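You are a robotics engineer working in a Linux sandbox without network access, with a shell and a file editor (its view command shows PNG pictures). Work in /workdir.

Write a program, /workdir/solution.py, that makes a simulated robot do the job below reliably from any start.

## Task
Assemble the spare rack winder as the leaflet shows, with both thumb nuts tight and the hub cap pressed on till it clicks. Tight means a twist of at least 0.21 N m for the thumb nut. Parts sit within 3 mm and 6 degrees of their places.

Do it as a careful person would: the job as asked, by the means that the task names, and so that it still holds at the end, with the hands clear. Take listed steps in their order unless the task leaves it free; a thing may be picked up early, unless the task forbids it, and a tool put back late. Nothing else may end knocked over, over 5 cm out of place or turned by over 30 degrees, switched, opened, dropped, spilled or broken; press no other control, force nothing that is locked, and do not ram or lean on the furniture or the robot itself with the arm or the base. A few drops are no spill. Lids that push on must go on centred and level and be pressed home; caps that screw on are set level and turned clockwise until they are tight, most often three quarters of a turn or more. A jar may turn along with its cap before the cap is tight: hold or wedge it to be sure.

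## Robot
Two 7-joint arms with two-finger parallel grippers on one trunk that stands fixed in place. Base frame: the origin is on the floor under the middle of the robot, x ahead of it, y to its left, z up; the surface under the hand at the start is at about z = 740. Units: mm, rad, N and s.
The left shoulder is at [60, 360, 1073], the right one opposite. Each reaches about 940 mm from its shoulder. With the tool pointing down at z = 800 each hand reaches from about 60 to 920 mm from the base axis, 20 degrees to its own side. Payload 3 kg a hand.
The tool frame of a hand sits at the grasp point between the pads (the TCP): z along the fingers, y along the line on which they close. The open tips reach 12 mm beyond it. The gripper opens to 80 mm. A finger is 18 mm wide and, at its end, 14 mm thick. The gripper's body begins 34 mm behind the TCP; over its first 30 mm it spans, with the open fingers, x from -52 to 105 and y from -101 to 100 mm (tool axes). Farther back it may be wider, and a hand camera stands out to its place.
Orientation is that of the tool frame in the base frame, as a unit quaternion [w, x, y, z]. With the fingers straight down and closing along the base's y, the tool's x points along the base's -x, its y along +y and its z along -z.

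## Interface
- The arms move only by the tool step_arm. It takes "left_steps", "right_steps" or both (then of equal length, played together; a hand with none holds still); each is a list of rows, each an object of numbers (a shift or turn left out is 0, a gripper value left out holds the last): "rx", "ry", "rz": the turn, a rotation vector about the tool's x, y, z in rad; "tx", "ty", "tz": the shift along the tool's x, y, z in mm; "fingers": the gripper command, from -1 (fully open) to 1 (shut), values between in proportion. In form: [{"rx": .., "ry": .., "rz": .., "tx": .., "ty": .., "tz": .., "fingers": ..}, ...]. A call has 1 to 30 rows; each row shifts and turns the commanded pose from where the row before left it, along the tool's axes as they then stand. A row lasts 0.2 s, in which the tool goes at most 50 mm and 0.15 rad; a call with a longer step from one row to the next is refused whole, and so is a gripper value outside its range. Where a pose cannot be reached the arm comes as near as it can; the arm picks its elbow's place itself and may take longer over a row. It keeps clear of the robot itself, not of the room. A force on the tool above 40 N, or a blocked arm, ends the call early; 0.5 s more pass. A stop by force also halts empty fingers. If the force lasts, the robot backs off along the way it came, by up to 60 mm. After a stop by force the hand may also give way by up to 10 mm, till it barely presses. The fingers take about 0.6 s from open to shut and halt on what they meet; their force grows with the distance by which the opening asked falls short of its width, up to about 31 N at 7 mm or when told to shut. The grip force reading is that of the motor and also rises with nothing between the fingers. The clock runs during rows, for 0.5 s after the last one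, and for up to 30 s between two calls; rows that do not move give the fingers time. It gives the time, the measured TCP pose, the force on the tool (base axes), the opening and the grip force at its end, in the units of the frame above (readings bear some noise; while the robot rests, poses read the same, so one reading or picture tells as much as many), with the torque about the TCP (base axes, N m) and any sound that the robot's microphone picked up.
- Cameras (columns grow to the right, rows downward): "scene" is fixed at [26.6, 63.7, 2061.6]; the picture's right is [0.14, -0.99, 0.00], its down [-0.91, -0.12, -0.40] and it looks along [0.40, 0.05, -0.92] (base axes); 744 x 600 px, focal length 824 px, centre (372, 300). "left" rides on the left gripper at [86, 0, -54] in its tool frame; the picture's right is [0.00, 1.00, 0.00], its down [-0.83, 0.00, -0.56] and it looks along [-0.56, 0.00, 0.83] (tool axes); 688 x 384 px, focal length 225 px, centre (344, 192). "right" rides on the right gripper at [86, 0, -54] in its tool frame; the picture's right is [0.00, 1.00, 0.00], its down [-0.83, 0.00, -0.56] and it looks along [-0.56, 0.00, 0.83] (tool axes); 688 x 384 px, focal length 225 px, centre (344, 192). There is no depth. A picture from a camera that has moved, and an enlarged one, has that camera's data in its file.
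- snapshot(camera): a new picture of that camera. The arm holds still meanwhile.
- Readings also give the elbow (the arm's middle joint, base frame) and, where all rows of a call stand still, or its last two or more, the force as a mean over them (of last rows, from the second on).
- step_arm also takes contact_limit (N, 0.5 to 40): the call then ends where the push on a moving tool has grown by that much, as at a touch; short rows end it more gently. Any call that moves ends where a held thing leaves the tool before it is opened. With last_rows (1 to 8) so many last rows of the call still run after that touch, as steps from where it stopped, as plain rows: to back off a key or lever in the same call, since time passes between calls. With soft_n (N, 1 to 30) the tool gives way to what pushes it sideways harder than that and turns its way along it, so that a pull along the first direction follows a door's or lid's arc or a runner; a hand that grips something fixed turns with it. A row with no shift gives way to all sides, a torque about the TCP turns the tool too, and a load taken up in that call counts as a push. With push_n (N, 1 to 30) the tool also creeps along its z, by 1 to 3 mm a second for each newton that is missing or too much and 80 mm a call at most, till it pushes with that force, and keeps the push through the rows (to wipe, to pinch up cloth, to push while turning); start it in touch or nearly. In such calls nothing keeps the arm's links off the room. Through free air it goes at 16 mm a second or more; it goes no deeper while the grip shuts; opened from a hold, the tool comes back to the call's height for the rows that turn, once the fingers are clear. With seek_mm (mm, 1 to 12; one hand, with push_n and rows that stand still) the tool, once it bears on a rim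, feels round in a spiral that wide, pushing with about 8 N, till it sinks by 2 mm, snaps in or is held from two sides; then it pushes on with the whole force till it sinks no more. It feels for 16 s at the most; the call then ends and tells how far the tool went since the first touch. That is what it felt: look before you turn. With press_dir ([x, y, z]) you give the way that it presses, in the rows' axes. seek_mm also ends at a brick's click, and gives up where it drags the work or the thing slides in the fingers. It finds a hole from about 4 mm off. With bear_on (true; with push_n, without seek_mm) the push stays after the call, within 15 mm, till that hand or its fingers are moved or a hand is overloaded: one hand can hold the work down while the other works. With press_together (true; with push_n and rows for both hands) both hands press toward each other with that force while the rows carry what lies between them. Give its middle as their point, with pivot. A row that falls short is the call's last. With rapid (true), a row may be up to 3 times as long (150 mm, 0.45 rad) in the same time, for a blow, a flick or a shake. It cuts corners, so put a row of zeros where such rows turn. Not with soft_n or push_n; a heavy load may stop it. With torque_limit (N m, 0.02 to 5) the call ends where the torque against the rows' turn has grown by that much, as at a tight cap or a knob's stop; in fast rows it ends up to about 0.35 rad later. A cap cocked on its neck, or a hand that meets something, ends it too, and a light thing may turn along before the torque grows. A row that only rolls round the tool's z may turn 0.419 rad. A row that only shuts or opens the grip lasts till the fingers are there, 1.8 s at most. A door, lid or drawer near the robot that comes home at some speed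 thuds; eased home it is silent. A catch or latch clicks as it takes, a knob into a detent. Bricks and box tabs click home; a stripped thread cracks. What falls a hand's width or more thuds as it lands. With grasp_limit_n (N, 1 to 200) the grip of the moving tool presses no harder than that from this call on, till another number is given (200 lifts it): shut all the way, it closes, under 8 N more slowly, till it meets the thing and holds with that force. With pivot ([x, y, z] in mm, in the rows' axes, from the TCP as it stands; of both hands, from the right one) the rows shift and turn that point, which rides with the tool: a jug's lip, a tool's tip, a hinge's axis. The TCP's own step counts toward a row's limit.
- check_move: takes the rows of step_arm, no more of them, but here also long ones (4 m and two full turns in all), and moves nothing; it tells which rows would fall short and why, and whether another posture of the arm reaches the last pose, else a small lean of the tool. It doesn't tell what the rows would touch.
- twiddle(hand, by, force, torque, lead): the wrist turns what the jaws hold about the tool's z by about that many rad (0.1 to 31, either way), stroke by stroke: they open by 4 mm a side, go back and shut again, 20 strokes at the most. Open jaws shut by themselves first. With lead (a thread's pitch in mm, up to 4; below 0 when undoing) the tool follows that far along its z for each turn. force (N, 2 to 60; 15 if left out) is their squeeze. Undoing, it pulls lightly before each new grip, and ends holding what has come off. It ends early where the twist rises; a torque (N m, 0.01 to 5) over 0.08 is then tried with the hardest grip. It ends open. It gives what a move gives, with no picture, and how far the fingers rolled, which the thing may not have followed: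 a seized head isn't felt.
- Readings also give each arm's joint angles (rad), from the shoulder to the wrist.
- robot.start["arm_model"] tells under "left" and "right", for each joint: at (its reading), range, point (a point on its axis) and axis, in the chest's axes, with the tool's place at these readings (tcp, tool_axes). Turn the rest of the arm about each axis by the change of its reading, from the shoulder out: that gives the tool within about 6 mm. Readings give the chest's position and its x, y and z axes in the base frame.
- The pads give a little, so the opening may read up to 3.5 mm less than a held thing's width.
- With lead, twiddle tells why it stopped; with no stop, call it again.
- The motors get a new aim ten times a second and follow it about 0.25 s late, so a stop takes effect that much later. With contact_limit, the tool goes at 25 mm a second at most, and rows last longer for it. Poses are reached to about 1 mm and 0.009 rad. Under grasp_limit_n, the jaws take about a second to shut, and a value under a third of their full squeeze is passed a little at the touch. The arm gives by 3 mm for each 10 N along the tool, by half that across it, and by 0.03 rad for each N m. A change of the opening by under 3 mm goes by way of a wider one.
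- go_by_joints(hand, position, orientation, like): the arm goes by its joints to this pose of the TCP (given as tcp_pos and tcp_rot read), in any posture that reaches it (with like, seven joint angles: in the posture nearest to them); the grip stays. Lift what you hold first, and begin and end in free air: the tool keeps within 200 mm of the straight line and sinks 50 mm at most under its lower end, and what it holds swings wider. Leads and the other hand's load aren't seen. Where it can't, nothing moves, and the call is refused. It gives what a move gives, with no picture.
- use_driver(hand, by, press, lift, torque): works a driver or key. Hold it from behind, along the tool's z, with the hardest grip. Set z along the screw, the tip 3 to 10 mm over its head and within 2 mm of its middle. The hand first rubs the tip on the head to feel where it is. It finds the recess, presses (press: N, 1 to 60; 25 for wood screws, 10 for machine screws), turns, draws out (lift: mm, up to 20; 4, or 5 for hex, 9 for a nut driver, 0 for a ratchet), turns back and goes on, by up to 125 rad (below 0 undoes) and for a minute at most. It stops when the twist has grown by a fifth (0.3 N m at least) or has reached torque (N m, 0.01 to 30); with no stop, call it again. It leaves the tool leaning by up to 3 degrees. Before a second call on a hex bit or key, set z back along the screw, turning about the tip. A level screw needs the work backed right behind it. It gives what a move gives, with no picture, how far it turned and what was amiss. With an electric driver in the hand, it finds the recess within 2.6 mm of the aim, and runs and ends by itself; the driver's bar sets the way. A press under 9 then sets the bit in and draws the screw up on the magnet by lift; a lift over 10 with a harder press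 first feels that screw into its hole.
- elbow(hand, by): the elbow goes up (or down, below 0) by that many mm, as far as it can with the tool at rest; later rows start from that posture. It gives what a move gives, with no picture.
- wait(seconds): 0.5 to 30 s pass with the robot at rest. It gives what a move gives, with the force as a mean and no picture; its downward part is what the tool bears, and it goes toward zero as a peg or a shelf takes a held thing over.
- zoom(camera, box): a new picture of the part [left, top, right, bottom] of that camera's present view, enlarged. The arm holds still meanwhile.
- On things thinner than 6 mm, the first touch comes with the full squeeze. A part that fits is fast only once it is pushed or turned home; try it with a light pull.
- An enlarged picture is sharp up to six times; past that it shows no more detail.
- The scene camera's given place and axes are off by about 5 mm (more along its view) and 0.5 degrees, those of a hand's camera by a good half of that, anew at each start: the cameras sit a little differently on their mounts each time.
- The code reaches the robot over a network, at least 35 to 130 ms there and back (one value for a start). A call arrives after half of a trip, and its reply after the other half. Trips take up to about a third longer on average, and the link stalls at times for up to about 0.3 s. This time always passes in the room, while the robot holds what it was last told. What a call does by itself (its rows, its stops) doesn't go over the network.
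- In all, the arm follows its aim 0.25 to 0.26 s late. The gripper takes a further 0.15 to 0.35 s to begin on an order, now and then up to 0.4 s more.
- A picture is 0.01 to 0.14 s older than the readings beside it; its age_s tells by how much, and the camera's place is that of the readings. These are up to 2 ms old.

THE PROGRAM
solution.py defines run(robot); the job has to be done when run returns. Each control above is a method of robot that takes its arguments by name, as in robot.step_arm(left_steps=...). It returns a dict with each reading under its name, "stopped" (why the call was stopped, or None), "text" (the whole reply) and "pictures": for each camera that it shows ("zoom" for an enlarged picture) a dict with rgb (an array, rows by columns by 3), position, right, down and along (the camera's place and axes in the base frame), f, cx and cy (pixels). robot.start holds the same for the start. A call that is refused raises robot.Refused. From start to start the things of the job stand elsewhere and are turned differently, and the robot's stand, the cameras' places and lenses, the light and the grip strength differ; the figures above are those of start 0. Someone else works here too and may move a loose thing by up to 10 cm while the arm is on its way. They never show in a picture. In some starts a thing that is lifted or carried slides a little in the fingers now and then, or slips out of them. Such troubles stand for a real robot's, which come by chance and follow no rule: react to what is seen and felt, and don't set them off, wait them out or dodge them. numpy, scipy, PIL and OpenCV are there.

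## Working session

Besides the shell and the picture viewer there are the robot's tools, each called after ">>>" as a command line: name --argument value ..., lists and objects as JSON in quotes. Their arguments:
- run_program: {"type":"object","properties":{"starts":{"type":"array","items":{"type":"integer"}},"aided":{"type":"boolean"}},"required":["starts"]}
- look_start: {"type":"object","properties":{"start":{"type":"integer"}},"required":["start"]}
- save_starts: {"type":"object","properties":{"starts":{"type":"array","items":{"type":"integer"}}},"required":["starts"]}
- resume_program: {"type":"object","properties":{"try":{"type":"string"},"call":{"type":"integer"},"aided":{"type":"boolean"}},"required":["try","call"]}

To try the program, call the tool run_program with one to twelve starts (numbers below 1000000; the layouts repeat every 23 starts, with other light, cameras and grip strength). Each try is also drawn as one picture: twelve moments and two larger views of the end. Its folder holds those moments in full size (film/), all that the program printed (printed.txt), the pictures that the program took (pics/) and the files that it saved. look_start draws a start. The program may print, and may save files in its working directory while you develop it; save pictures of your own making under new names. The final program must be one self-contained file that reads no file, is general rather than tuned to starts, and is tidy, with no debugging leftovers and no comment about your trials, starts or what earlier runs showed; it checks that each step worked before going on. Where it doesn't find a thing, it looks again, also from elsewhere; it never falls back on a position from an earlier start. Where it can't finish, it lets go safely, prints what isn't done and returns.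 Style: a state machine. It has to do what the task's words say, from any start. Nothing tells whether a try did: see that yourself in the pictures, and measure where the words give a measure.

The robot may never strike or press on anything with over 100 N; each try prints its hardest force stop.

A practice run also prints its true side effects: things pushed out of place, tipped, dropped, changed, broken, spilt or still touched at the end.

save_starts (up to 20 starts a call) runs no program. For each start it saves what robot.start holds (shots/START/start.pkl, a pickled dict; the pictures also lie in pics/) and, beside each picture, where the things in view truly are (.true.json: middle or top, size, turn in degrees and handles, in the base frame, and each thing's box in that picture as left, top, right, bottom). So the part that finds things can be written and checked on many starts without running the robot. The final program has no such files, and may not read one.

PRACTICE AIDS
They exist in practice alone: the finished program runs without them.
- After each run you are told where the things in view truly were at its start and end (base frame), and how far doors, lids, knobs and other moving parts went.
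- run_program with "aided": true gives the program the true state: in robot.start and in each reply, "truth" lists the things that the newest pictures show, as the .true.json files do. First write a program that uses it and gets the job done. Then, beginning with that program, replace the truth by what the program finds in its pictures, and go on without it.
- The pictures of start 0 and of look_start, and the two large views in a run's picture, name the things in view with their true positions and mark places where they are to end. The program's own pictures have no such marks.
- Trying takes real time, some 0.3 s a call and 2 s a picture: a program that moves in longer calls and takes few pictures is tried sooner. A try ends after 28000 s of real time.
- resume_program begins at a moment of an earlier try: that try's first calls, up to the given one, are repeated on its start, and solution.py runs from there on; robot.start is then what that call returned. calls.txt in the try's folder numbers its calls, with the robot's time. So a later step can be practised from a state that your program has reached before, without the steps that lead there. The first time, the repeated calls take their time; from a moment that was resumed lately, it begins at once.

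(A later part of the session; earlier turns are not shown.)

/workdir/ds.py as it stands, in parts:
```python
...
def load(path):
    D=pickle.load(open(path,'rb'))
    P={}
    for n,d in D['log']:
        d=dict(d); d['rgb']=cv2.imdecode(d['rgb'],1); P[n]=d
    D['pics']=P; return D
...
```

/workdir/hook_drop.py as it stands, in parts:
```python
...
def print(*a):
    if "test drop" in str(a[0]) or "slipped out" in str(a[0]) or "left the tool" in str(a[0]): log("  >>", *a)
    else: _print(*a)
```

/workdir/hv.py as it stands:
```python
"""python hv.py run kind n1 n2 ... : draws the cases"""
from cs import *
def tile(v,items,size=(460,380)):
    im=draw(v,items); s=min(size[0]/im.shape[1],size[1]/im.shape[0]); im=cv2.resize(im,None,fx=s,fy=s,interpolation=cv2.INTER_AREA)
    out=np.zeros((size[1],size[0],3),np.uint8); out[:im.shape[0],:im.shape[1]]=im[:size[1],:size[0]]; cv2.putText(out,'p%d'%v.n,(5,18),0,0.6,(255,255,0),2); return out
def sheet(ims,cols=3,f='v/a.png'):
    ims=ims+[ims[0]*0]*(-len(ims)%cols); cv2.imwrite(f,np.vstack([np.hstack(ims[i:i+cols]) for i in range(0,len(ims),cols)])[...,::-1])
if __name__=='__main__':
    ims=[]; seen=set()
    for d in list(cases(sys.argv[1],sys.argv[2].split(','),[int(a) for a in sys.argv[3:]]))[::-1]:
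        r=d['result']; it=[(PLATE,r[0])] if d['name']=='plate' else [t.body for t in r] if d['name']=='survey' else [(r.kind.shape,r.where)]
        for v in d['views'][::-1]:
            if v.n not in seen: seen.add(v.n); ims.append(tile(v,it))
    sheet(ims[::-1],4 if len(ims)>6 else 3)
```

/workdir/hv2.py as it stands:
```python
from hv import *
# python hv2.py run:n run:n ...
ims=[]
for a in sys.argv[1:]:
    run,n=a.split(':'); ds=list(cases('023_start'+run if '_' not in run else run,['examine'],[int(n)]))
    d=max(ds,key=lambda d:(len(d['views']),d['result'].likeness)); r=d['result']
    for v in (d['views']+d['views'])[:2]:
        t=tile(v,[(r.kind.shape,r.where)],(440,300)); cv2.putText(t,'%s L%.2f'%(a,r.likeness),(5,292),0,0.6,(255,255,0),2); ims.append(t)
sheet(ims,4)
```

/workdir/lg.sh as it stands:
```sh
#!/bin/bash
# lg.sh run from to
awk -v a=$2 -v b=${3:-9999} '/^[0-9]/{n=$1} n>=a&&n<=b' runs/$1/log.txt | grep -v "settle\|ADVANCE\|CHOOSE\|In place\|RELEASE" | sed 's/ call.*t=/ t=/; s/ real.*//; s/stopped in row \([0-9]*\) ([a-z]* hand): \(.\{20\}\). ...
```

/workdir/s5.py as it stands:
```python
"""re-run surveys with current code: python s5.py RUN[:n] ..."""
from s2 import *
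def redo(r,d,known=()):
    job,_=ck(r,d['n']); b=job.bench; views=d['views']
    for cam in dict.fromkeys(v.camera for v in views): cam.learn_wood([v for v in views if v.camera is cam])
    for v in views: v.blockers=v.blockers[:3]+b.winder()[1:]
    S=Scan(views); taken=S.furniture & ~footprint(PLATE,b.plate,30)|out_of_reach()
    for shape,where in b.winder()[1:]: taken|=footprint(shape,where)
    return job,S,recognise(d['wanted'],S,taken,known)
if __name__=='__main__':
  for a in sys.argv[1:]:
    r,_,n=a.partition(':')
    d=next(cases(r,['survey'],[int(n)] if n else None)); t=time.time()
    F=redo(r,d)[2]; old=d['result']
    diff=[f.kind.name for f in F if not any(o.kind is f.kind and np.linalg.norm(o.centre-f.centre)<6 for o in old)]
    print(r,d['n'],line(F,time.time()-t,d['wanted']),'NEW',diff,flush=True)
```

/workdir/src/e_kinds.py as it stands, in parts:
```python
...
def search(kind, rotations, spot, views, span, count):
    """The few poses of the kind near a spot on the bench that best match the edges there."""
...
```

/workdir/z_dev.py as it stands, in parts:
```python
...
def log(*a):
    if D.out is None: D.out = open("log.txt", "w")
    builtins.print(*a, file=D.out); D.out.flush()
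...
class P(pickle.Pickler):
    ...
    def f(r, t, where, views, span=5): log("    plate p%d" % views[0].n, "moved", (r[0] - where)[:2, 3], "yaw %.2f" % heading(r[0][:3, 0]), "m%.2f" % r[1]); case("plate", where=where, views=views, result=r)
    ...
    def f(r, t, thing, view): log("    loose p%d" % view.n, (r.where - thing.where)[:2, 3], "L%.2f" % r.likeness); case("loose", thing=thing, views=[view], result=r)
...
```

```bash
cd /workdir && export OMP_NUM_THREADS=1; python hv2.py 0:185 5:65 5:80 10:209 11:188 17:110 16:131 20:251; W=200 ./lg.sh 023_start9 180 | head -120
```

```text
181 SURVEY [thumb nut on the left stud] t=1438
 found 2s cap [ 698 -212] t3 1.25, handle [ 613 -200] t87 0.92, nut [ 755 -179] t1 1.22, nut [ 626 -109] t2 1.25 MISSING []
183 INSPECT [thumb nut on the left stud] t=1473
 examine p744 thumb nut [ 626.6 -108.6 740. ] t[-1. -0.4] y147.9 off 0.4 L1.15
 examine p744 small gear [ 634.5 -108.5 751.8] t95 y-77.9 off 3.9 L0.51
184 PLAN [thumb nut on the left stud] t=1483
 grasp left c2 lean0 op43 h0 [ 626. -109. 757.] tilt0 tw93 st655
185 GRASP [thumb nut on the left stud] t=1483
 loose p747 [-0.6 -0.1] L1.12
186 CARRY [thumb nut on the left stud] t=1500
 held p752 d [-0.3 0. -0.3] r [ 0.3 -0.5 0. ] L1.14 op25.4
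 placing c2 [716. 38. 825.] tilt1 tw97 st645 part [717.3 39. 809.5] t[-0. -0.] y165.5
187 ALIGN [thumb nut on the left stud] t=1505
 held p755 d [-1. 0. 0.7] r [-0. 0.1 -0.1] L1.10 op25.4
 plate p756 moved [0.2 0.9] yaw -89.48 m0.75
188 INSERT [thumb nut on the left stud] t=1509
 at [-72.2 -0.1 70.1] t[ 0. -0.1] y-105.1 F [3.1 0.4 3.1]
190 CHECK [thumb nut on the left stud] t=1513
 plate p764 moved [-0.8 0.4] yaw -89.42 m0.77
 mounted p763 [-72. 0. 70.8] t[ 0. -0.] y-1.4 L1.14
191 SCREW [thumb nut on the left stud] t=1514
 plate p766 moved [0.1 0.1] yaw -89.34 m0.78
 plate p772 moved [-0.1 0.4] yaw -89.25 m0.75
 mounted p773 [-71.9 -0. 70.6] t[ 0.1 -0. ] y1.8 L1.03
 plate p778 moved [0. 0.5] yaw -89.27 m0.76
 mounted p779 [-71.9 -0. 69.4] t[ 0.1 -0. ] y-0.7 L1.03
 plate p785 moved [-0.1 -0. ] yaw -89.30 m0.77
 mounted p786 [-71.9 -0. 68.4] t[ 0.1 -0. ] y-0.3 L0.99
 plate p792 moved [-0.2 0.3] yaw -89.22 m0.77
 mounted p793 [-71.9 -0. 67.8] t[ 0.1 -0. ] y-2.9 L0.88
 plate p798 moved [-0.1 -0. ] yaw -89.21 m0.76
 mounted p799 [-71.9 -0. 67.1] t[ 0.1 -0. ] y-2.3 L1.02
 plate p807 moved [-0.4 0.5] yaw -88.92 m0.75
 mounted p808 [-71.9 -0. 65.8] t[ 0.1 -0. ] y-0.5 L1.00
 plate p813 moved [-0.2 0.1] yaw -88.97 m0.76
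 mounted p814 [-71.9 -0.1 65.3] t[ 0.1 -0.1] y-1.0 L0.87
 plate p822 moved [-0.8 0. ] yaw -88.50 m0.76
 mounted p823 [-71.9 -0. 63.9] t[ 0.1 -0. ] y-3.3 L0.94
 plate p831 moved [ 0. -0.2] yaw -88.35 m0.77
 mounted p832 [-72. -0. 63.2] t[ 0. -0.] y-2.7 L1.03
 stop: r5 the torque grew by t [713.3 42.1 820.6] [-0.5 -1.2 0.2]
 plate p837 moved [0. 0.3] yaw -88.46 m0.77
 mounted p838 [-71.9 -0. 63.1] t[ 0.1 -0.1] y0.3 L0.95
192 TIGHTEN [thumb nut on the left stud] t=1635
 Tz 0.02 0.18 0.13 0.10 0.18 0.25 0.17 0.17 0.43 0.42
 F [-1.4 2.6 2.1] Tz 0.42 fastened True
194 CHECK [thumb nut on the left stud] t=1646
 plate p853 moved [ 0.4 -0.5] yaw -88.59 m0.79
 mounted p852 [-72. 0. 62.9] t[-0. 0.] y0.4 L1.20
197 INSPECT [thumb nut on the right stud] t=1648
 examine p858 thumb nut [ 755.2 -178.8 749. ] t[-0.8 -1. ] y1.2 off 0.8 L1.03
 examine p858 small gear [ 757.5 -179.2 744.4] t[-7.3 -0.1] y5.0 off 2.0 L0.55
198 PLAN [thumb nut on the right stud] t=1660
 grasp right c2 lean0 op43 h0 [ 755. -179. 767.] tilt0 tw18 st637
199 GRASP [thumb nut on the right stud] t=1660
 loose p861 [ 0.1 -0.3] L0.95
200 CARRY [thumb nut on the right stud] t=1676
 >> carry: the thumb nut is no longer in the fingers
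201 RECOVER [thumb nut on the right stud] t=1676
 >> The thumb nut has slipped out of the fingers.
 stop: r1 the held thing left [ 754.6 -178.2 807.8] [ 0.4 -0.8 0.5]
 >> recover: the right arm was stopped: stopped in row 1 (right hand): the held thing left the tool; the commanded pose is now the measured one
202 RECOVER [thumb nut on the right stud] t=1678
204 SURVEY [thumb nut on the right stud] t=1681
 found 1s cap [ 698 -212] t2 1.25, handle [ 613 -200] t86 0.91, nut [ 755 -179] t1 1.22 MISSING []
206 INSPECT [thumb nut on the right stud] t=1718
 examine p898 thumb nut [ 754.9 -178.6 748.6] t[-0.8 -1. ] y1.8 off 0.7 L1.03
 examine p898 small gear [ 756.9 -178.7 743.9] t[-6.3 -1. ] y27.5 off 1.9 L0.54
207 PLAN [thumb nut on the right stud] t=1734
 grasp right c2 lean0 op43 h0 [ 755. -179. 766.] tilt0 tw83 st637
208 GRASP [thumb nut on the right stud] t=1734
 loose p901 [0.2 0.2] L1.00
 stop: r6 the force on the too [ 754.6 -179.3 776.8] [-1.1 0.6 0.7]
 >> The fingers did not close on the thumb nut.
209 INSPECT [thumb nut on the right stud] t=1750
 examine p908 thumb nut [ 754.4 -178.6 748.3] t[1.4 0.1] y-1.8 off 0.5 L1.08
 examine p908 small gear [ 753.5 -178.1 744. ] t[ 3.1 -2.8] y8.7 off 2.2 L0.48
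210 PLAN [thumb nut on the right stud] t=1754
 grasp right c2 lean0 op43 h0 [ 755. -179. 766.] tilt0 tw13 st637
211 GRASP [thumb nut on the right stud] t=1754
 loose p911 [ 0.4 -0. ] L0.95
212 CARRY [thumb nut on the right stud] t=1769
 held p916 d [ 0.7 -0.1 -1. ] r [ 0.1 -0.1 -0.1] L0.92 op27.3
 TESTDROP thumb nut row 6 at [71.1 -0.3 97.6]
 >> carry: test drop
213 RECOVER [thumb nut on the right stud] t=1774
 >> The thumb nut has slipped out of the fingers.
215 CHECK [thumb nut on the right stud] t=1777
 plate p924 moved [ 0. -0.4] yaw -88.70 m0.83
 mounted p923 [72. 0. 73.5] t[0. 0.] y-0.7 L0.06
 mounted p926 [72. -0. 64.2] t[ 0. -0.] y-0.1 L0.06
 mounted p928 [72. -0. 63.6] t[ 0. -0.] y-0.2 L0.04
 >> The thumb nut on the right stud does not show.
216 SURVEY [thumb nut on the right stud] t=1788
 found 5s cap [ 698 -212] t4 1.23, handle [ 613 -199] t89 0.91, nut [ 772 -151] t88 0.95 MISSING []
218 INSPECT [thumb nut on the right stud] t=1824
 examine p958 thumb nut [ 773.3 -144.1 752.9] t90 y-172.9 off 1.1 L1.12
 examine p958 small gear [ 774.5 -144.6 749.5] t88 y-46.0 off 3.9 L0.45
219 PLAN [thumb nut on the right stud] t=1843
 grasp right c54 lean-54 op43 h0 [ 773. -155. 762.] tilt36 tw-145 st639
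220 GRASP [thumb nut on the right stud] t=1843
 loose p961 [-0.5 0.5] L1.11
221 CARRY [thumb nut on the right stud] t=1861
 held p966 d [ 0.9 -0.2 -0.3] r [-0.3 0.2 -0.6] L1.04 op25.2
 TESTDROP thumb nut row 21 at [ 88.9 18.3 105.3]
 >> carry: test drop
222 RECOVER [thumb nut on the right stud] t=1869
 >> The thumb nut has slipped out of the fingers.
224 SURVEY [thumb nut on the right stud] t=1872
 found 3s cap [ 698 -212] t3 1.28, handle [ 613 -199] t90 0.94, nut [ 806 -151] t151 1.08 MISSING []
226 INSPECT [thumb nut on the right stud] t=1911
 examine p1001 thumb nut [ 806.5 -147.5 758.9] t154 y87.9 off 0.4 L1.09
 examine p1001 small gear [ 807. -154.9 743.8] t28 y100.2 off 0.6 L0.48
227 PLAN [thumb nut on the right stud] t=1930
 grasp right c107 lean132 op43 h0 [ 807. -153. 761.] tilt22 tw37 st682
228 GRASP [thumb nut on the right stud] t=1930
 loose p1004 [-0.1 0.3] L1.30
229 CARRY [thumb nut on the right stud] t=1949
 held p1009 d [-0.3 -0.3 0.3] r [-0.2 0.5 0.4] L1.10 op25.5
 stop: r9 the held thing left [ 755.9 -125.9 856.4] [-1.1 1.7 1.4]
```

View /workdir/v/a.png

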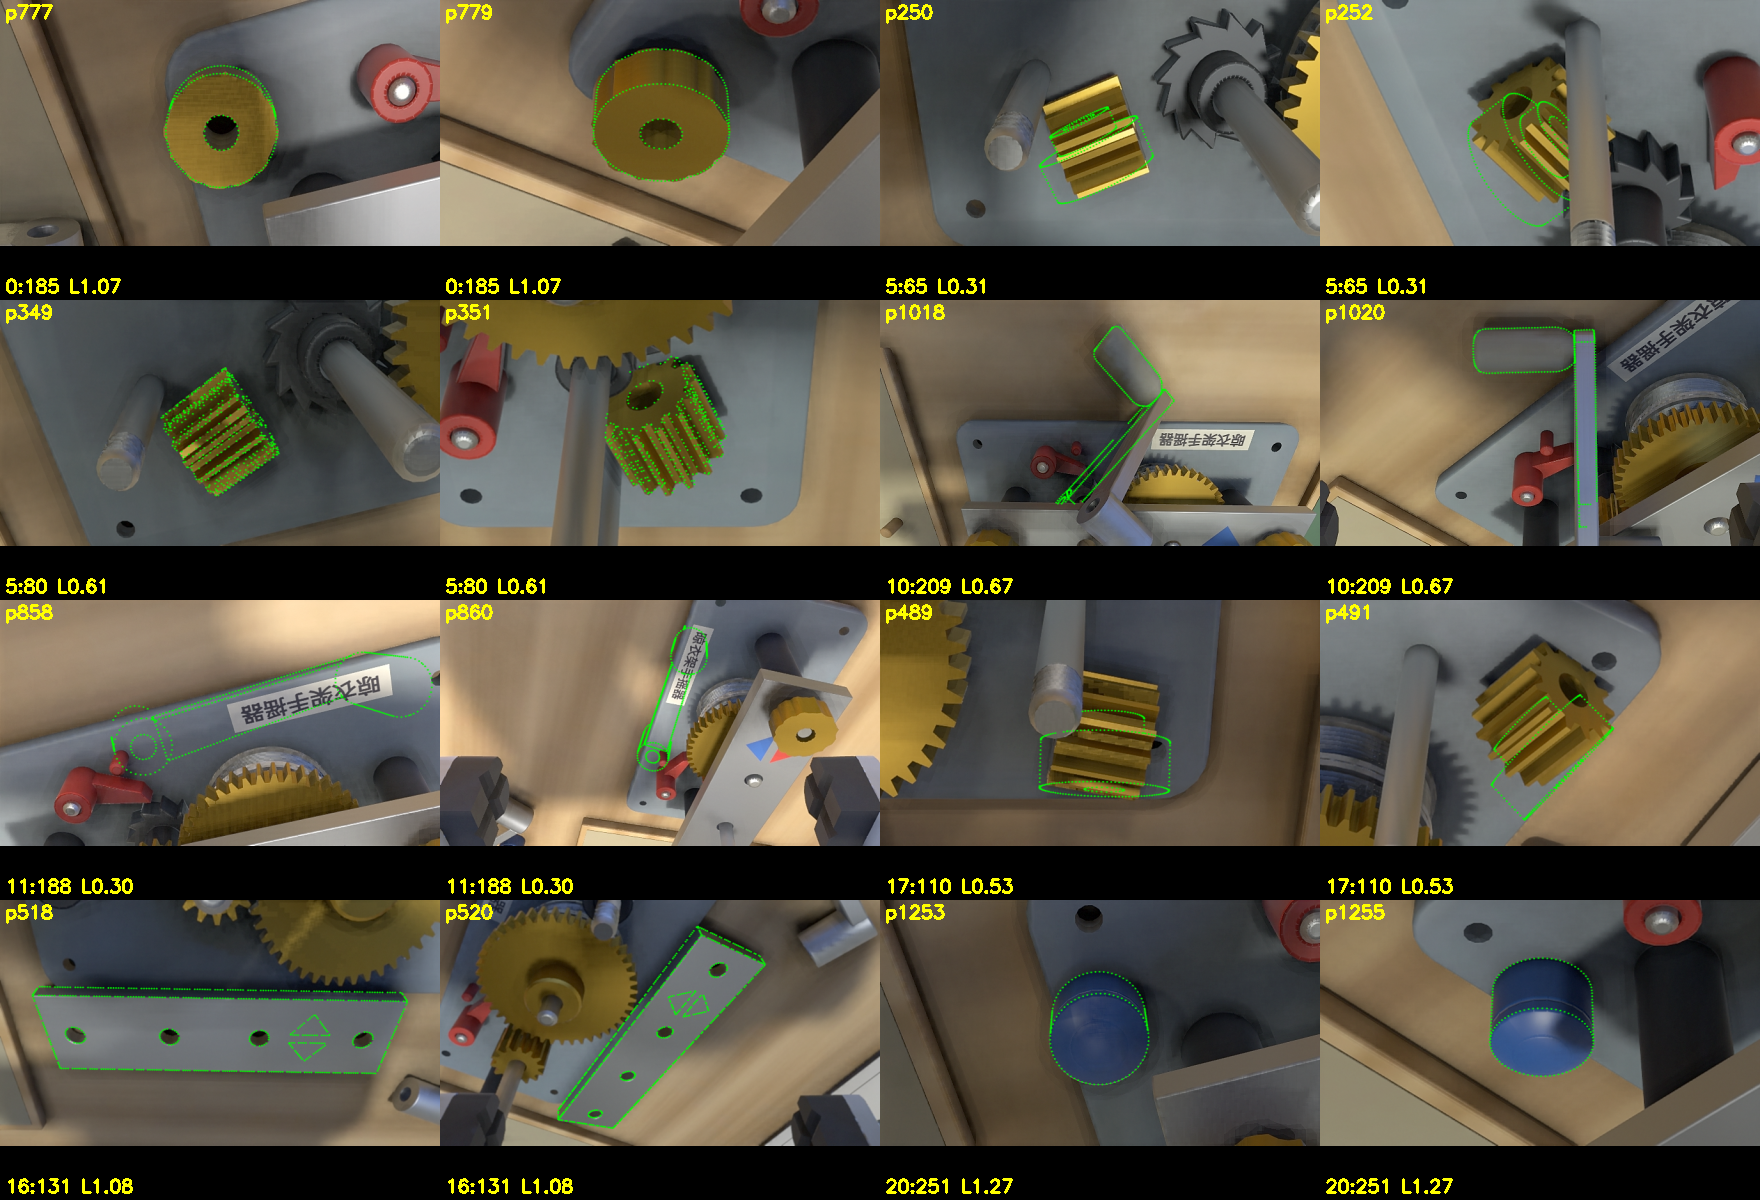

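```bash
cd /workdir && export OMP_NUM_THREADS=1; W=150 ./lg.sh 023_start9 229 | grep -v "small gear" | head -90; cat n1.py p2.py
```

```text
229 CARRY [thumb nut on the right stud] t=1949
 held p1009 d [-0.3 -0.3 0.3] r [-0.2 0.5 0.4] L1.10 op25.5
 stop: r9 the held thing left [ 755.9 -125.9 856.4] [-1.1 1.7 1.4]
 >> carry: the right arm was stopped: stopped in row 9 (right hand): the held thing left the tool; the commanded pose is now the measured one
230 RECOVER [thumb nut on the right stud] t=1954
 >> The thumb nut has slipped out of the fingers.
232 SURVEY [thumb nut on the right stud] t=1956
 found 4s cap [ 698 -213] t3 1.23, handle [ 613 -199] t89 0.89, nut [ 807 -139] t178 1.13 MISSING []
234 INSPECT [thumb nut on the right stud] t=1996
 examine p1043 thumb nut [ 807.2 -138.5 754.9] t179 y179.8 off 0.2 L1.10
235 PLAN [thumb nut on the right stud] t=2015
236 MAKE_ROOM [thumb nut on the right stud] t=2015
 check_move: right hand would fall short: row 30 (row 30: joint 1, 2 at its end (1 is at the shoulder); short by 4.0 mm and 0.0 rad; another posture o
 check_move: right hand would fall short: row 30 (row 30: joint 1, 2 at its end (1 is at the shoulder); short by 61.0 mm and 0.0 rad; another posture 
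 check_move: right hand would fall short: row 30 (row 30: joint 1, 2 at its end (1 is at the shoulder); short by 18.0 mm and 0.0 rad; another posture 
 check_move: right hand would fall short: row 13 (row 13: joint 1, 2 at its end (1 is at the shoulder); short by 8.0 mm and 0.0 rad; another posture o
 >> The thumb nut is pushed to where it can be gripped.
 stop: r7 the force on the too [ 806.9 -139.5 766.9] [-0.8 -0.4 -0.5]
237 INSPECT [thumb nut on the right stud] t=2051
 examine p1059 thumb nut [ 798.8 -123.8 755.1] t178 y-179.2 off 1.0 L1.10
238 PLAN [thumb nut on the right stud] t=2056
 check_move: right hand would fall short: row 8, 9, 10 (row 8: joint 1 at its end (1 is at the shoulder); short by 8.0 mm and 0.052 rad; another postu
 check_move: right hand would fall short: row 8, 9, 10 (row 8: joint 1 at its end (1 is at the shoulder); short by 8.0 mm and 0.052 rad; another postu
 check_move: right hand would fall short: row 8 (row 8: joint 1 at its end (1 is at the shoulder); short by 63.0 mm and 0.0 rad; another posture of th
 check_move: right hand would fall short: row 8, 9 (row 8: joint 1 at its end (1 is at the shoulder); short by 63.0 mm and 0.0 rad; another posture of
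 check_move: right hand would fall short: row 8, 9 (row 8: joint 1 at its end (1 is at the shoulder); short by 63.0 mm and 0.0 rad; another posture of
 check_move: right hand would fall short: row 8 (row 8: joint 1 at its end (1 is at the shoulder); short by 63.0 mm and 0.0 rad; another posture of th
 check_move: right hand would fall short: row 17, 18, 19 (row 17: joint 1 at its end (1 is at the shoulder); short by 4.0 mm and 0.087 rad; another po
 check_move: right hand would fall short: row 17, 18, 19 (row 17: joint 1 at its end (1 is at the shoulder); short by 5.0 mm and 0.087 rad; another po
 check_move: right hand would fall short: row 16, 17, 18 (row 16: joint 1 at its end (1 is at the shoulder); short by 3.0 mm and 0.07 rad; another pos
239 MAKE_ROOM [thumb nut on the right stud] t=2056
 check_move: right hand would fall short: row 7 (row 7: joint 1, 2 at its end (1 is at the shoulder); short by 19.0 mm and 0.0 rad; another posture of
 >> The thumb nut is pushed to where it can be gripped.
 stop: r7 the force on the too [ 794.1 -127.8 767.9] [0.3 0.4 1.3]
240 INSPECT [thumb nut on the right stud] t=2096
 examine p1080 thumb nut [ 803.7 -122.8 741.7] t[-5.4 4.2] y178.6 off 13.3 L0.58
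 examine p1082 thumb nut [ 807.6 -124.8 740.7] t[-13.3 11.8] y148.8 off 11.6 L0.41
 >> The thumb nut is not where it seemed to be.
241 SURVEY [thumb nut on the right stud] t=2112
 found 4s cap [ 698 -213] t5 1.24, handle [ 612 -200] t88 0.94, nut [ 800 -122] t177 1.11 MISSING []
243 INSPECT [thumb nut on the right stud] t=2155
 examine p1112 thumb nut [ 800.4 -122.2 754.5] t179 y178.6 off 0.5 L1.08
244 PLAN [thumb nut on the right stud] t=2174
 check_move: right hand would fall short: row 17, 18, 19 (row 17: joint 1 at its end (1 is at the shoulder); short by 2.0 mm and 0.087 rad; another po
 check_move: right hand would fall short: row 17, 18, 19 (row 17: joint 1 at its end (1 is at the shoulder); short by 3.0 mm and 0.122 rad; another po
 check_move: right hand would fall short: row 13, 14, 15, 16, 17, 27, 28, 29, 30 (row 13: joint 1 at its end (1 is at the shoulder); short by 2.0 mm a
 grasp right c126 lean-174 op43 h0 [ 800. -122. 754.] tilt6 tw70 st689
245 GRASP [thumb nut on the right stud] t=2174
 ~ right hand out of reach, approached as far as the arm can: row 2 (row 2: joint 1 at its end (1 is at the shoulder); short by 10.0 mm and 0.0 rad)
 loose p1120 [-0.2 0.6] L0.96
 ~ right hand out of reach, approached as far as the arm can: row 1 (row 1: joint 1, 2 at its end (1 is at the shoulder); short by 5.0 mm and 0.0 rad)
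 >> The fingers did not close on the thumb nut.
246 INSPECT [thumb nut on the right stud] t=2197
 examine p1130 thumb nut [ 800.6 -122.1 755.3] t178 y177.0 off 0.7 L1.11
247 PLAN [thumb nut on the right stud] t=2201
 check_move: right hand would fall short: row 12, 13, 14 (row 12: joint 1 at its end (1 is at the shoulder); short by 7.0 mm and 0.105 rad; another po
 check_move: right hand would fall short: row 10, 11, 12 (row 10: joint 1 at its end (1 is at the shoulder); short by 8.0 mm and 0.105 rad; another po
 check_move: right hand would fall short: row 17, 18, 19 (row 17: joint 1 at its end (1 is at the shoulder); short by 9.0 mm and 0.209 rad; another po
 check_move: right hand would fall short: row 16, 17, 18, 19 (row 16: joint 1 at its end (1 is at the shoulder); short by 4.0 mm and 0.105 rad; anothe
 check_move: right hand would fall short: row 15, 16, 17, 18 (row 15: joint 1 at its end (1 is at the shoulder); short by 5.0 mm and 0.105 rad; anothe
 check_move: right hand would fall short: row 8, 9, 10 (row 8: joint 1 at its end (1 is at the shoulder); short by 12.0 mm and 0.087 rad; another post
 check_move: right hand would fall short: row 8, 9, 10 (row 8: joint 1 at its end (1 is at the shoulder); short by 12.0 mm and 0.087 rad; another post
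 check_move: right hand would fall short: row 10 (row 10: joint 1, 2 at its end (1 is at the shoulder); short by 12.0 mm and 0.0 rad; another posture 
 check_move: right hand would fall short: row 10 (row 10: joint 1, 2 at its end (1 is at the shoulder); short by 12.0 mm and 0.0 rad; another posture 
 check_move: right hand would fall short: row 10 (row 10: joint 1, 2 at its end (1 is at the shoulder); short by 12.0 mm and 0.0 rad; another posture 
 check_move: right hand would fall short: row 10 (row 10: joint 1, 2 at its end (1 is at the shoulder); short by 12.0 mm and 0.0 rad; another posture 
248 MAKE_ROOM [thumb nut on the right stud] t=2201
 >> The thumb nut is pushed to where it can be gripped.
 stop: r9 the force on the too [ 803.9 -119.6 768.5] [ 0.4 0.9 -0.6]
249 INSPECT [thumb nut on the right stud] t=2242
 examine p1152 thumb nut [ 813.6 -113.8 754.9] t178 y-173.3 off 12.4 L1.12
250 PLAN [thumb nut on the right stud] t=2250
 check_move: right hand would fall short: row 12, 13, 14, 15, 16 (row 12: joint 1 at its end (1 is at the shoulder); short by 3.0 mm and 0.052 rad; an
 check_move: right hand would fall short: row 12, 13, 14, 15, 16, 17 (row 12: joint 1 at its end (1 is at the shoulder); short by 3.0 mm and 0.052 rad
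 check_move: right hand would fall short: row 11, 12, 13, 14, 15 (row 11: joint 1 at its end (1 is at the shoulder); short by 3.0 mm and 0.052 rad; an
 check_move: right hand would fall short: row 12, 13, 14, 15, 16 (row 12: joint 1 at its end (1 is at the shoulder); short by 3.0 mm and 0.052 rad; an
251 MAKE_ROOM [thumb nut on the right stud] t=2250
 >> The thumb nut is pushed to where it can be gripped.
252 INSPECT [thumb nut on the right stud] t=2288
 examine p1168 thumb nut [ 799.9 -108.6 755.1] t178 y179.0 off 7.6 L1.08
253 PLAN [thumb nut on the right stud] t=2294
 check_move: right hand would fall short: row 8, 9, 10, 11 (row 8: joint 1 at its end (1 is at the shoulder); short by 5.0 mm and 0.052 rad; another p
 check_move: right hand would fall short: row 8, 9, 10, 11 (row 8: joint 1 at its end (1 is at the shoulder); short by 5.0 mm and 0.052 rad; another p
254 MAKE_ROOM [thumb nut on the right stud] t=2294
 check_move: right hand would fall short: row 13, 14, 15 (row 13: joint 1 at its end (1 is at the shoulder); short by 8.0 mm and 0.07 rad; another pos
 >> The thumb nut is pushed to where it can be gripped.
255 INSPECT [thumb nut on the right stud] t=2334
 examine p1184 thumb nut [810.6 -85.9 755.4] t179 y178.1 off 9.0 L1.14
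256 PLAN [thumb nut on the right stud] t=2342
 check_move: right hand would fall short: row 12, 13, 14, 15, 16, 17, 18, 19 (row 12: joint 1 at its end (1 is at the shoulder); short by 8.0 mm and 0
from cs import *
def stuck():
    for r,n in [('020_start6',28),('020_start7',22),('020_start12',51),('020_start14',163)]:
        job,_=ck(r,n); yield r,job
if __name__=='__main__':
  for r,job in stuck():
    t=time.time(); N=nudges(job.arms,job.thing,job.bench,[]); print(r,job.thing.centre,'%.1fs'%(time.time()-t))
    for n in N[:6]:
        there=Thing(job.thing.kind,pose(n.way-4*unit(n.way))@job.thing.where)
        print('   c%.0f'%n.cost,n.arm.name,n.tool[:3,3].round(),'tilt %.0f'%tilt_of(-n.tool[:3,2]),'roll %.2f'%n.tool[2,1],n.way.round(),hardship(job.arms,there,job.bench,[job.thing]))
    for nb in job.bench.neighbours(job.thing.centre,170)[1:]: print('   without',nb.kind.name,hardship(job.arms,job.thing,job.bench,[job.thing,nb]))
from s5 import *
for r in ['021_start%d'%s for s in (2,14,8,10,4,7,9,12,22,6)]+['020_start%d'%s for s in (1,11,19,21)]:
    n=[int(l.split()[0]) for l in open('runs/'+r+'/log.txt') if 'PLAN [crank handle on' in l][0]
    job,_=ck(r,n); b=job.bench; t=time.time()
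    opt=grasps(job.arms,job.thing,b.chart(),b.chart([job.thing]))
    for c,g,p in itertools.islice(plans(opt,job.step,b,job.arms),1):
        W=p.tool@g.held
        print(r,'c%.0f (%.0f+%.0f)'%(c,g.cost,p.cost),g.arm.name,'h%d'%HOLDS[K_CRANK].index(g.hold),'lean',g.lean,'hand tilt %.0f roll %.2f'%(tilt_of(-p.tool[:3,2]),p.tool[2,1]),p.step is not None,W[:3,3].round(),'up in part',W[2,:3],'low %.1f'%apply(W,CRANK.corners)[:,2].min(),'%.1fs'%(time.time()-t))
r='021_start15'; d=next(cases(r,['survey'])); job0,S,F=redo(r,d); crank=[f for f in F if f.kind is K_CRANK][0]
seen=set()
for l in open('runs/'+r+'/log.txt'):
    if l[0].isdigit() and l.split()[1]=='CHOOSE':
        n=int(l.split()[0]); job,_=ck(r,n)
        if job.step in seen or n>110: continue
        seen.add(job.step); job.errands=[]; job.surveyed=True; job.bench.loose.append(crank); job.bench.clear(*crank.body,10)
        st=job.step; s=job.choose(); print(n,st,s,hardship(job.arms,crank,job.bench,[crank]),is_under(crank,job.bench.winder()[1:]))
```

```bash
cd /workdir && export OMP_NUM_THREADS=1; ls shots | head -3; python - <<'EOF'
import pickle,numpy as np
s=pickle.load(open('shots/0/start.pkl','rb'))
for side in ('left','right'):
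    m=s['arm_model'][side]
    print(side,m if not isinstance(m,dict) else '\n'.join('%s: %s'%kv for kv in m.items()))
EOF
grep -h -c "joint 1" runs/02[1-3]*/log.txt | tr '\n' ' '; grep -h "fall short\|out of reach" runs/02[1-3]*/log.txt | grep -o "joint [0-9, ]* at its end\|too far\|keeps clear[a-z ]*\|[a-z ]*; short" | sort | uniq -c; grep -m2 "joint 1" runs/023_start9/log.txt; ls *.py
```

```text
0
1
10
left at: [0.11781, -0.17244, 0.09896, 2.32932, 0.02042, 0.98402, 0.20455]
range: [[-2.86234, 2.86234], [-1.72788, 1.72788], [-2.86234, 2.86234], [0.10472, 3.03687], [-2.86234, 2.86234], [-0.57596, 3.12414], [-3.64774, 2.07694]]
point: [[60.0, 360.0, 0.0], [60.0, 360.0, 0.0], [6.2, 366.4, 311.3], [85.5, 348.8, 325.4], [443.0, 273.0, 181.5], [443.0, 273.0, 181.5], [529.2, 255.2, 74.5]]
axis: [[0.0, 0.0, -1.0], [0.1176, 0.9931, 0.0], [0.1704, -0.0202, -0.9852], [0.2137, 0.9768, 0.017], [-0.8155, 0.1688, 0.5537], [0.2027, 0.9792, 0.0], [0.0, 0.0, 1.0]]
slides: [False, False, False, False, False, False, False]
tcp: [529.2, 255.2, -25.5]
tool_axes: [[-1.0, -0.0005, 0.0], [-0.0005, 1.0, 0.0], [0.0, 0.0, -1.0]]
right at: [0.27122, 0.22445, 0.06912, 1.89508, -0.01798, 1.02259, 0.34767]
range: [[-2.86234, 2.86234], [-1.72788, 1.72788], [-2.86234, 2.86234], [0.10472, 3.03687], [-2.86234, 2.86234], [-0.57596, 3.12414], [-3.64774, 2.07694]]
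point: [[60.0, -360.0, 0.0], [60.0, -360.0, 0.0], [127.8, -341.2, 308.1], [203.6, -314.2, 289.7], [552.6, -189.2, 160.0], [552.6, -189.2, 160.0], [635.3, -159.2, 53.0]]
axis: [[0.0, 0.0, 1.0], [-0.2678, 0.9635, 0.0], [0.2145, 0.0596, 0.9749], [-0.3321, 0.9431, 0.0154], [0.8023, 0.291, -0.5211], [-0.3409, 0.9401, 0.0], [-0.0001, 0.0, -1.0]]
slides: [False, False, False, False, False, False, False]
tcp: [635.3, -159.2, -47.0]
tool_axes: [[-1.0, -0.0003, 0.0001], [-0.0003, 1.0, 0.0], [-0.0001, 0.0, -1.0]]
0 2 0 0 0 0 0 0 0 0 0 0 0 0 0 0 8 0 0 0 0 0 0 0 0 0 0 0 0 0 0 6 0 0 0 65      91 ; short
     64 joint 1 at its end
     12 joint 1, 2 at its end
      5 joint 1, 7 at its end
      6 joint 6 at its end
      4 joint 6, 7 at its end
      1 s body; short
    ~ right hand out of reach, approached as far as the arm can: row 8 (row 8: joint 1 at its end (1 is at the shoulder); short by 15.0 mm and 0.0 rad)
    ~ right hand out of reach, approached as far as the arm can: row 1 (row 1: joint 1 at its end (1 is at the shoulder); short by 13.0 mm and 0.0 rad)
c1.py
c10.py
c7.py
c8.py
cs.py
dev.py
ds.py
e.py
e21.py
e22.py
e23.py
ed.py
h1.py
h2.py
h3.py
h4.py
h5.py
h6.py
hk1.py
hnew.py
hook_drop.py
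hv.py
hv2.py
m1.py
mk.py
mont.py
n1.py
p1.py
p2.py
p3.py
s1.py
s2.py
s3.py
s4.py
s5.py
solution.py
t.py
w1.py
w2.py
z_dev.py
```

```bash
cd /workdir && export OMP_NUM_THREADS=1; python - <<'EOF'
import glob,re,collections
d=collections.defaultdict(list); f=collections.defaultdict(list)
for r in sorted(glob.glob('runs/02[0-3]*')):
    h=None
    prev=''
    for l in open(r+'/log.txt'):
        m=re.match(r'\d+ (\w+) \[(.*?) (on the|to a)',l)
        if m: st,kind=m.group(1),m.group(2)
        m=re.search(r'grasp \w+ c\d+ lean(-?\d+) op\d+ h(\d)',l)
        if m: h=(kind,int(m.group(2))); lean=m.group(1); first=True
        m=re.search(r'held p.* op([\d.]+)',l)
        if m and h and first: d[h].append(float(m.group(1))); first=False
        if 'did not close' in l: f[h].append((r[5:],lean,'stop' if 'stop' in prev else 'width'))
        prev=l
import numpy as np
for k in sorted(d): print(k,len(d[k]),np.percentile(d[k],[0,10,50,90,100]))
for k in f: print(k,f[k])
EOF
```

```text
('cover plate', 0) 16 [43.2  43.5  43.6  43.75 43.9 ]
('cover plate', 1) 8 [43.5  43.64 43.85 43.93 44.  ]
('cover plate', 2) 18 [43.4 43.5 43.7 43.8 43.9]
('crank handle', 0) 11 [18.9 19.1 19.4 19.6 19.7]
('crank handle', 1) 19 [16.6 16.6 16.8 17.1 17.2]
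('crank handle', 2) 33 [18.8  19.02 19.3  19.58 19.8 ]
('crank handle', 3) 8 [7.3  7.3  7.55 7.76 7.9 ]
('hub cap', 0) 41 [19.4 19.6 19.9 20.3 20.4]
('large gear', 0) 47 [21.9 22.  23.2 23.7 24. ]
('pawl', 0) 78 [12.   12.27 12.7  13.2  13.5 ]
('ratchet wheel', 0) 52 [14.2 14.4 15.  15.6 15.8]
('ratchet wheel', 1) 1 [29. 29. 29. 29. 29.]
('small gear', 0) 47 [20.2  20.4  21.2  22.04 22.3 ]
('spacer sleeve', 0) 86 [15.7  16.15 16.9  17.4  17.8 ]
('thumb nut', 0) 90 [25.  25.2 26.7 27.2 27.6]
('wire drum', 0) 104 [51.6 52.  52.8 53.3 53.7]
('large gear', 1) [('020_start12', '-24', 'stop'), ('020_start12', '24', 'width'), ('020_start12', '-24', 'width'), ('020_start12', '24', 'width'), ('020_start12', '-24', 'width'), ('020_start12', '24', 'width'), ('020_start12', '-24', 'width'), ('020_start12', '24', 'width'), ('020_start12', '-24', 'width'), ('020_start12', '24', 'width'), ('020_start12', '-24', 'width'), ('020_start12', '24', 'width'), ('020_start12', '-24', 'width'), ('020_start12', '24', 'width'), ('020_start12', '-24', 'width'), ('023_start3', '150', 'width'), ('023_start3', '150', 'width'), ('023_start3', '-156', 'width'), ('023_start3', '156', 'width'), ('023_start3', '-150', 'width'), ('023_start3', '156', 'width'), ('023_start3', '156', 'width'), ('023_start3', '-150', 'width'), ('023_start3', '150', 'width'), ('023_start3', '150', 'stop')]
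('hub cap', 0) [('020_start21', '0', 'stop'), ('020_start21', '0', 'stop'), ('022_start136', '0', 'stop'), ('022_start136', '0', 'stop')]
('small gear', 0) [('020_start22', '0', 'width'), ('020_start22', '0', 'width')]
('crank handle', 1) [('021_start10', '-48', 'stop')]
('ratchet wheel', 0) [('022_start116', '0', 'width'), ('023_start17', '0', 'width')]
('crank handle', 3) [('022_start116', '-48', 'stop'), ('022_start116', '-54', 'stop')]
('thumb nut', 0) [('023_start9', '0', 'stop'), ('023_start9', '-174', 'width')]
```

```bash
cd /workdir && export OMP_NUM_THREADS=1; W=150 ./lg.sh 023_start17 6 24; W=150 ./lg.sh 022_start116 24 48
```

```text
6 PLAN [ratchet wheel on the shaft] t=124
 grasp right c0 lean0 op32 h0 [599. 55. 764.] tilt0 tw-6 st599
7 GRASP [ratchet wheel on the shaft] t=124
 loose p56 [0.1 0.8] L0.67
 >> The fingers did not close on the ratchet wheel.
8 INSPECT [ratchet wheel on the shaft] t=144
 examine p65 ratchet wheel [598.4 53.6 740.2] t[-0.3 -0.2] y59.3 off 1.2 L1.08
9 PLAN [ratchet wheel on the shaft] t=149
 grasp right c0 lean0 op32 h0 [598. 54. 764.] tilt0 tw-57 st598
10 GRASP [ratchet wheel on the shaft] t=149
 loose p68 [-0.2 0.2] L0.90
11 CARRY [ratchet wheel on the shaft] t=166
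 held p72 d [-0.7 -0.1 0.5] r [0.2 0.1 0.4] L1.01 op14.6
 ~ heard: thud
 TESTDROP ratchet wheel row 6 at [-19.7 -90.7 132.5]
 >> carry: test drop
12 RECOVER [ratchet wheel on the shaft] t=172
 >> The ratchet wheel has slipped out of the fingers.
14 SURVEY [ratchet wheel on the shaft] t=175
 found 3s plate [ 813 -240] t2 1.09, gear [656 246] t2 1.08, drum [636 340] t2 1.24, pawl [535 287] t3 1.11, cap [578 -60] t13 1.14, nut [ 905 -292] t
16 INSPECT [ratchet wheel on the shaft] t=212
 examine p106 ratchet wheel [598. 54.7 740.7] t[-0. 0.2] y28.6 off 1.3 L1.08
17 PLAN [ratchet wheel on the shaft] t=225
 grasp left c0 lean0 op32 h0 [598. 55. 765.] tilt0 tw7 st539
18 GRASP [ratchet wheel on the shaft] t=225
 loose p109 [0.1 0.1] L0.90
19 CARRY [ratchet wheel on the shaft] t=243
 held p114 d [-0.7 -0.2 0.5] r [ 0.5 0. -0.1] L0.92 op15.1
 placing c12 [717. -4. 820.] tilt0 tw7 st664 part [717.9 -4.8 793.9] t[ 0. -0.] y30.0
20 ALIGN [ratchet wheel on the shaft] t=248
 held p117 d [ 0. -0.1 0.1] r [0.2 0.2 0.3] L0.82 op15.1
 plate p118 moved [ 0.4 -0.2] yaw -89.90 m0.75
21 INSERT [ratchet wheel on the shaft] t=255
 at [25.3 0.4 53.4] t[0.1 0.5] y119.9 F [-2.5 -1.6 -0.4]
23 CHECK [ratchet wheel on the shaft] t=261
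 plate p129 moved [-0.6 0.5] yaw -89.92 m0.78
 mounted p128 [25. 0. 8.] t[0. 0.] y0.4 L0.48
24 MAKE_ROOM [ratchet wheel on the shaft] t=276
 >> The thumb nut is moved to a free spot first.
26 INSPECT [thumb nut to a free spot] t=276
 examine p140 thumb nut [516. 89.1 740.2] t[-0.3 -0.8] y-96.9 off 1.7 L1.07
 examine p140 small gear [522.1 89.2 753.5] t97 y-78.4 off 5.5 L0.44
27 PLAN [thumb nut to a free spot] t=289
 grasp right c2 lean0 op43 h0 [516. 89. 758.] tilt0 tw36 st561
28 GRASP [thumb nut to a free spot] t=289
 loose p143 [-0.3 0. ] L0.97
29 CARRY [thumb nut to a free spot] t=312
 held p148 d [ 0. 0. -0.2] r [-0.3 0.1 0.3] L0.92 op25.5
 placing c0 [451. -19. 757.] tilt0 tw34 st442 part [451. -19. 740.] t[ 0.1 -0.2] y-102.1
30 SET_DOWN [thumb nut to a free spot] t=316
 held p151 d [ 0.1 0. -0. ] r [-0.1 0.1 0.4] L0.99 op25.5
 stop: r6 the force on the too [450.4 -19. 757.3] [ 0.6 0.1 -0.3]
33 INSPECT [ratchet wheel on the shaft] t=322
 examine p158 ratchet wheel [526.8 60.1 757.7] t113 y-160.8 off 0.6 L0.90
34 PLAN [ratchet wheel on the shaft] t=327
 grasp right c109 lean-102 op46 h1 [527. 64. 765.] tilt18 tw-37 st581
35 GRASP [ratchet wheel on the shaft] t=327
 loose p161 [0. 0.3] L0.29
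 >> The ratchet wheel does not show under the hand.
36 INSPECT [ratchet wheel on the shaft] t=342
 examine p165 ratchet wheel [526.9 60. 757.3] t113 y163.8 off 0.5 L0.84
37 PLAN [ratchet wheel on the shaft] t=349
 grasp right c109 lean-102 op46 h1 [527. 64. 764.] tilt18 tw-37 st584
38 GRASP [ratchet wheel on the shaft] t=349
 loose p168 [0.3 0.4] L0.26
 >> The ratchet wheel does not show under the hand.
39 INSPECT [ratchet wheel on the shaft] t=365
 examine p172 ratchet wheel [526.8 60. 757.6] t114 y163.9 off 0.2 L0.84
40 PLAN [ratchet wheel on the shaft] t=372
 grasp right c109 lean-102 op46 h1 [527. 64. 764.] tilt18 tw-37 st585
41 GRASP [ratchet wheel on the shaft] t=372
 loose p175 [-0. 0.4] L0.29
42 CARRY [ratchet wheel on the shaft] t=394
 held p179 d [ 0.3 -0. -0.3] r [0.2 0.1 0. ] L0.83 op29.0
 stop: r15 the held thing left [423.5 70.3 833.5] [ 1.3 0. -0.2]
 >> carry: the right arm was stopped: stopped in row 15 (right hand): the held thing left the tool; the commanded pose is now the measured one
43 RECOVER [ratchet wheel on the shaft] t=400
 >> The ratchet wheel has slipped out of the fingers.
45 SURVEY [ratchet wheel on the shaft] t=403
 found 3s plate [ 713 -240] t1 1.14, gear [866 330] t3 1.13, drum [743 91] t1 1.29, drum [427 211] t0 1.33, pawl [390 385] t2 1.11, cap [ 579 -344] t4
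47 INSPECT [ratchet wheel on the shaft] t=438
 examine p212 ratchet wheel [446.5 27.8 739.9] t[-0.2 0.2] y28.4 off 0.6 L1.04
48 PLAN [ratchet wheel on the shaft] t=449
 grasp left c0 lean0 op32 h0 [446. 28. 764.] tilt0 tw39 st432
```

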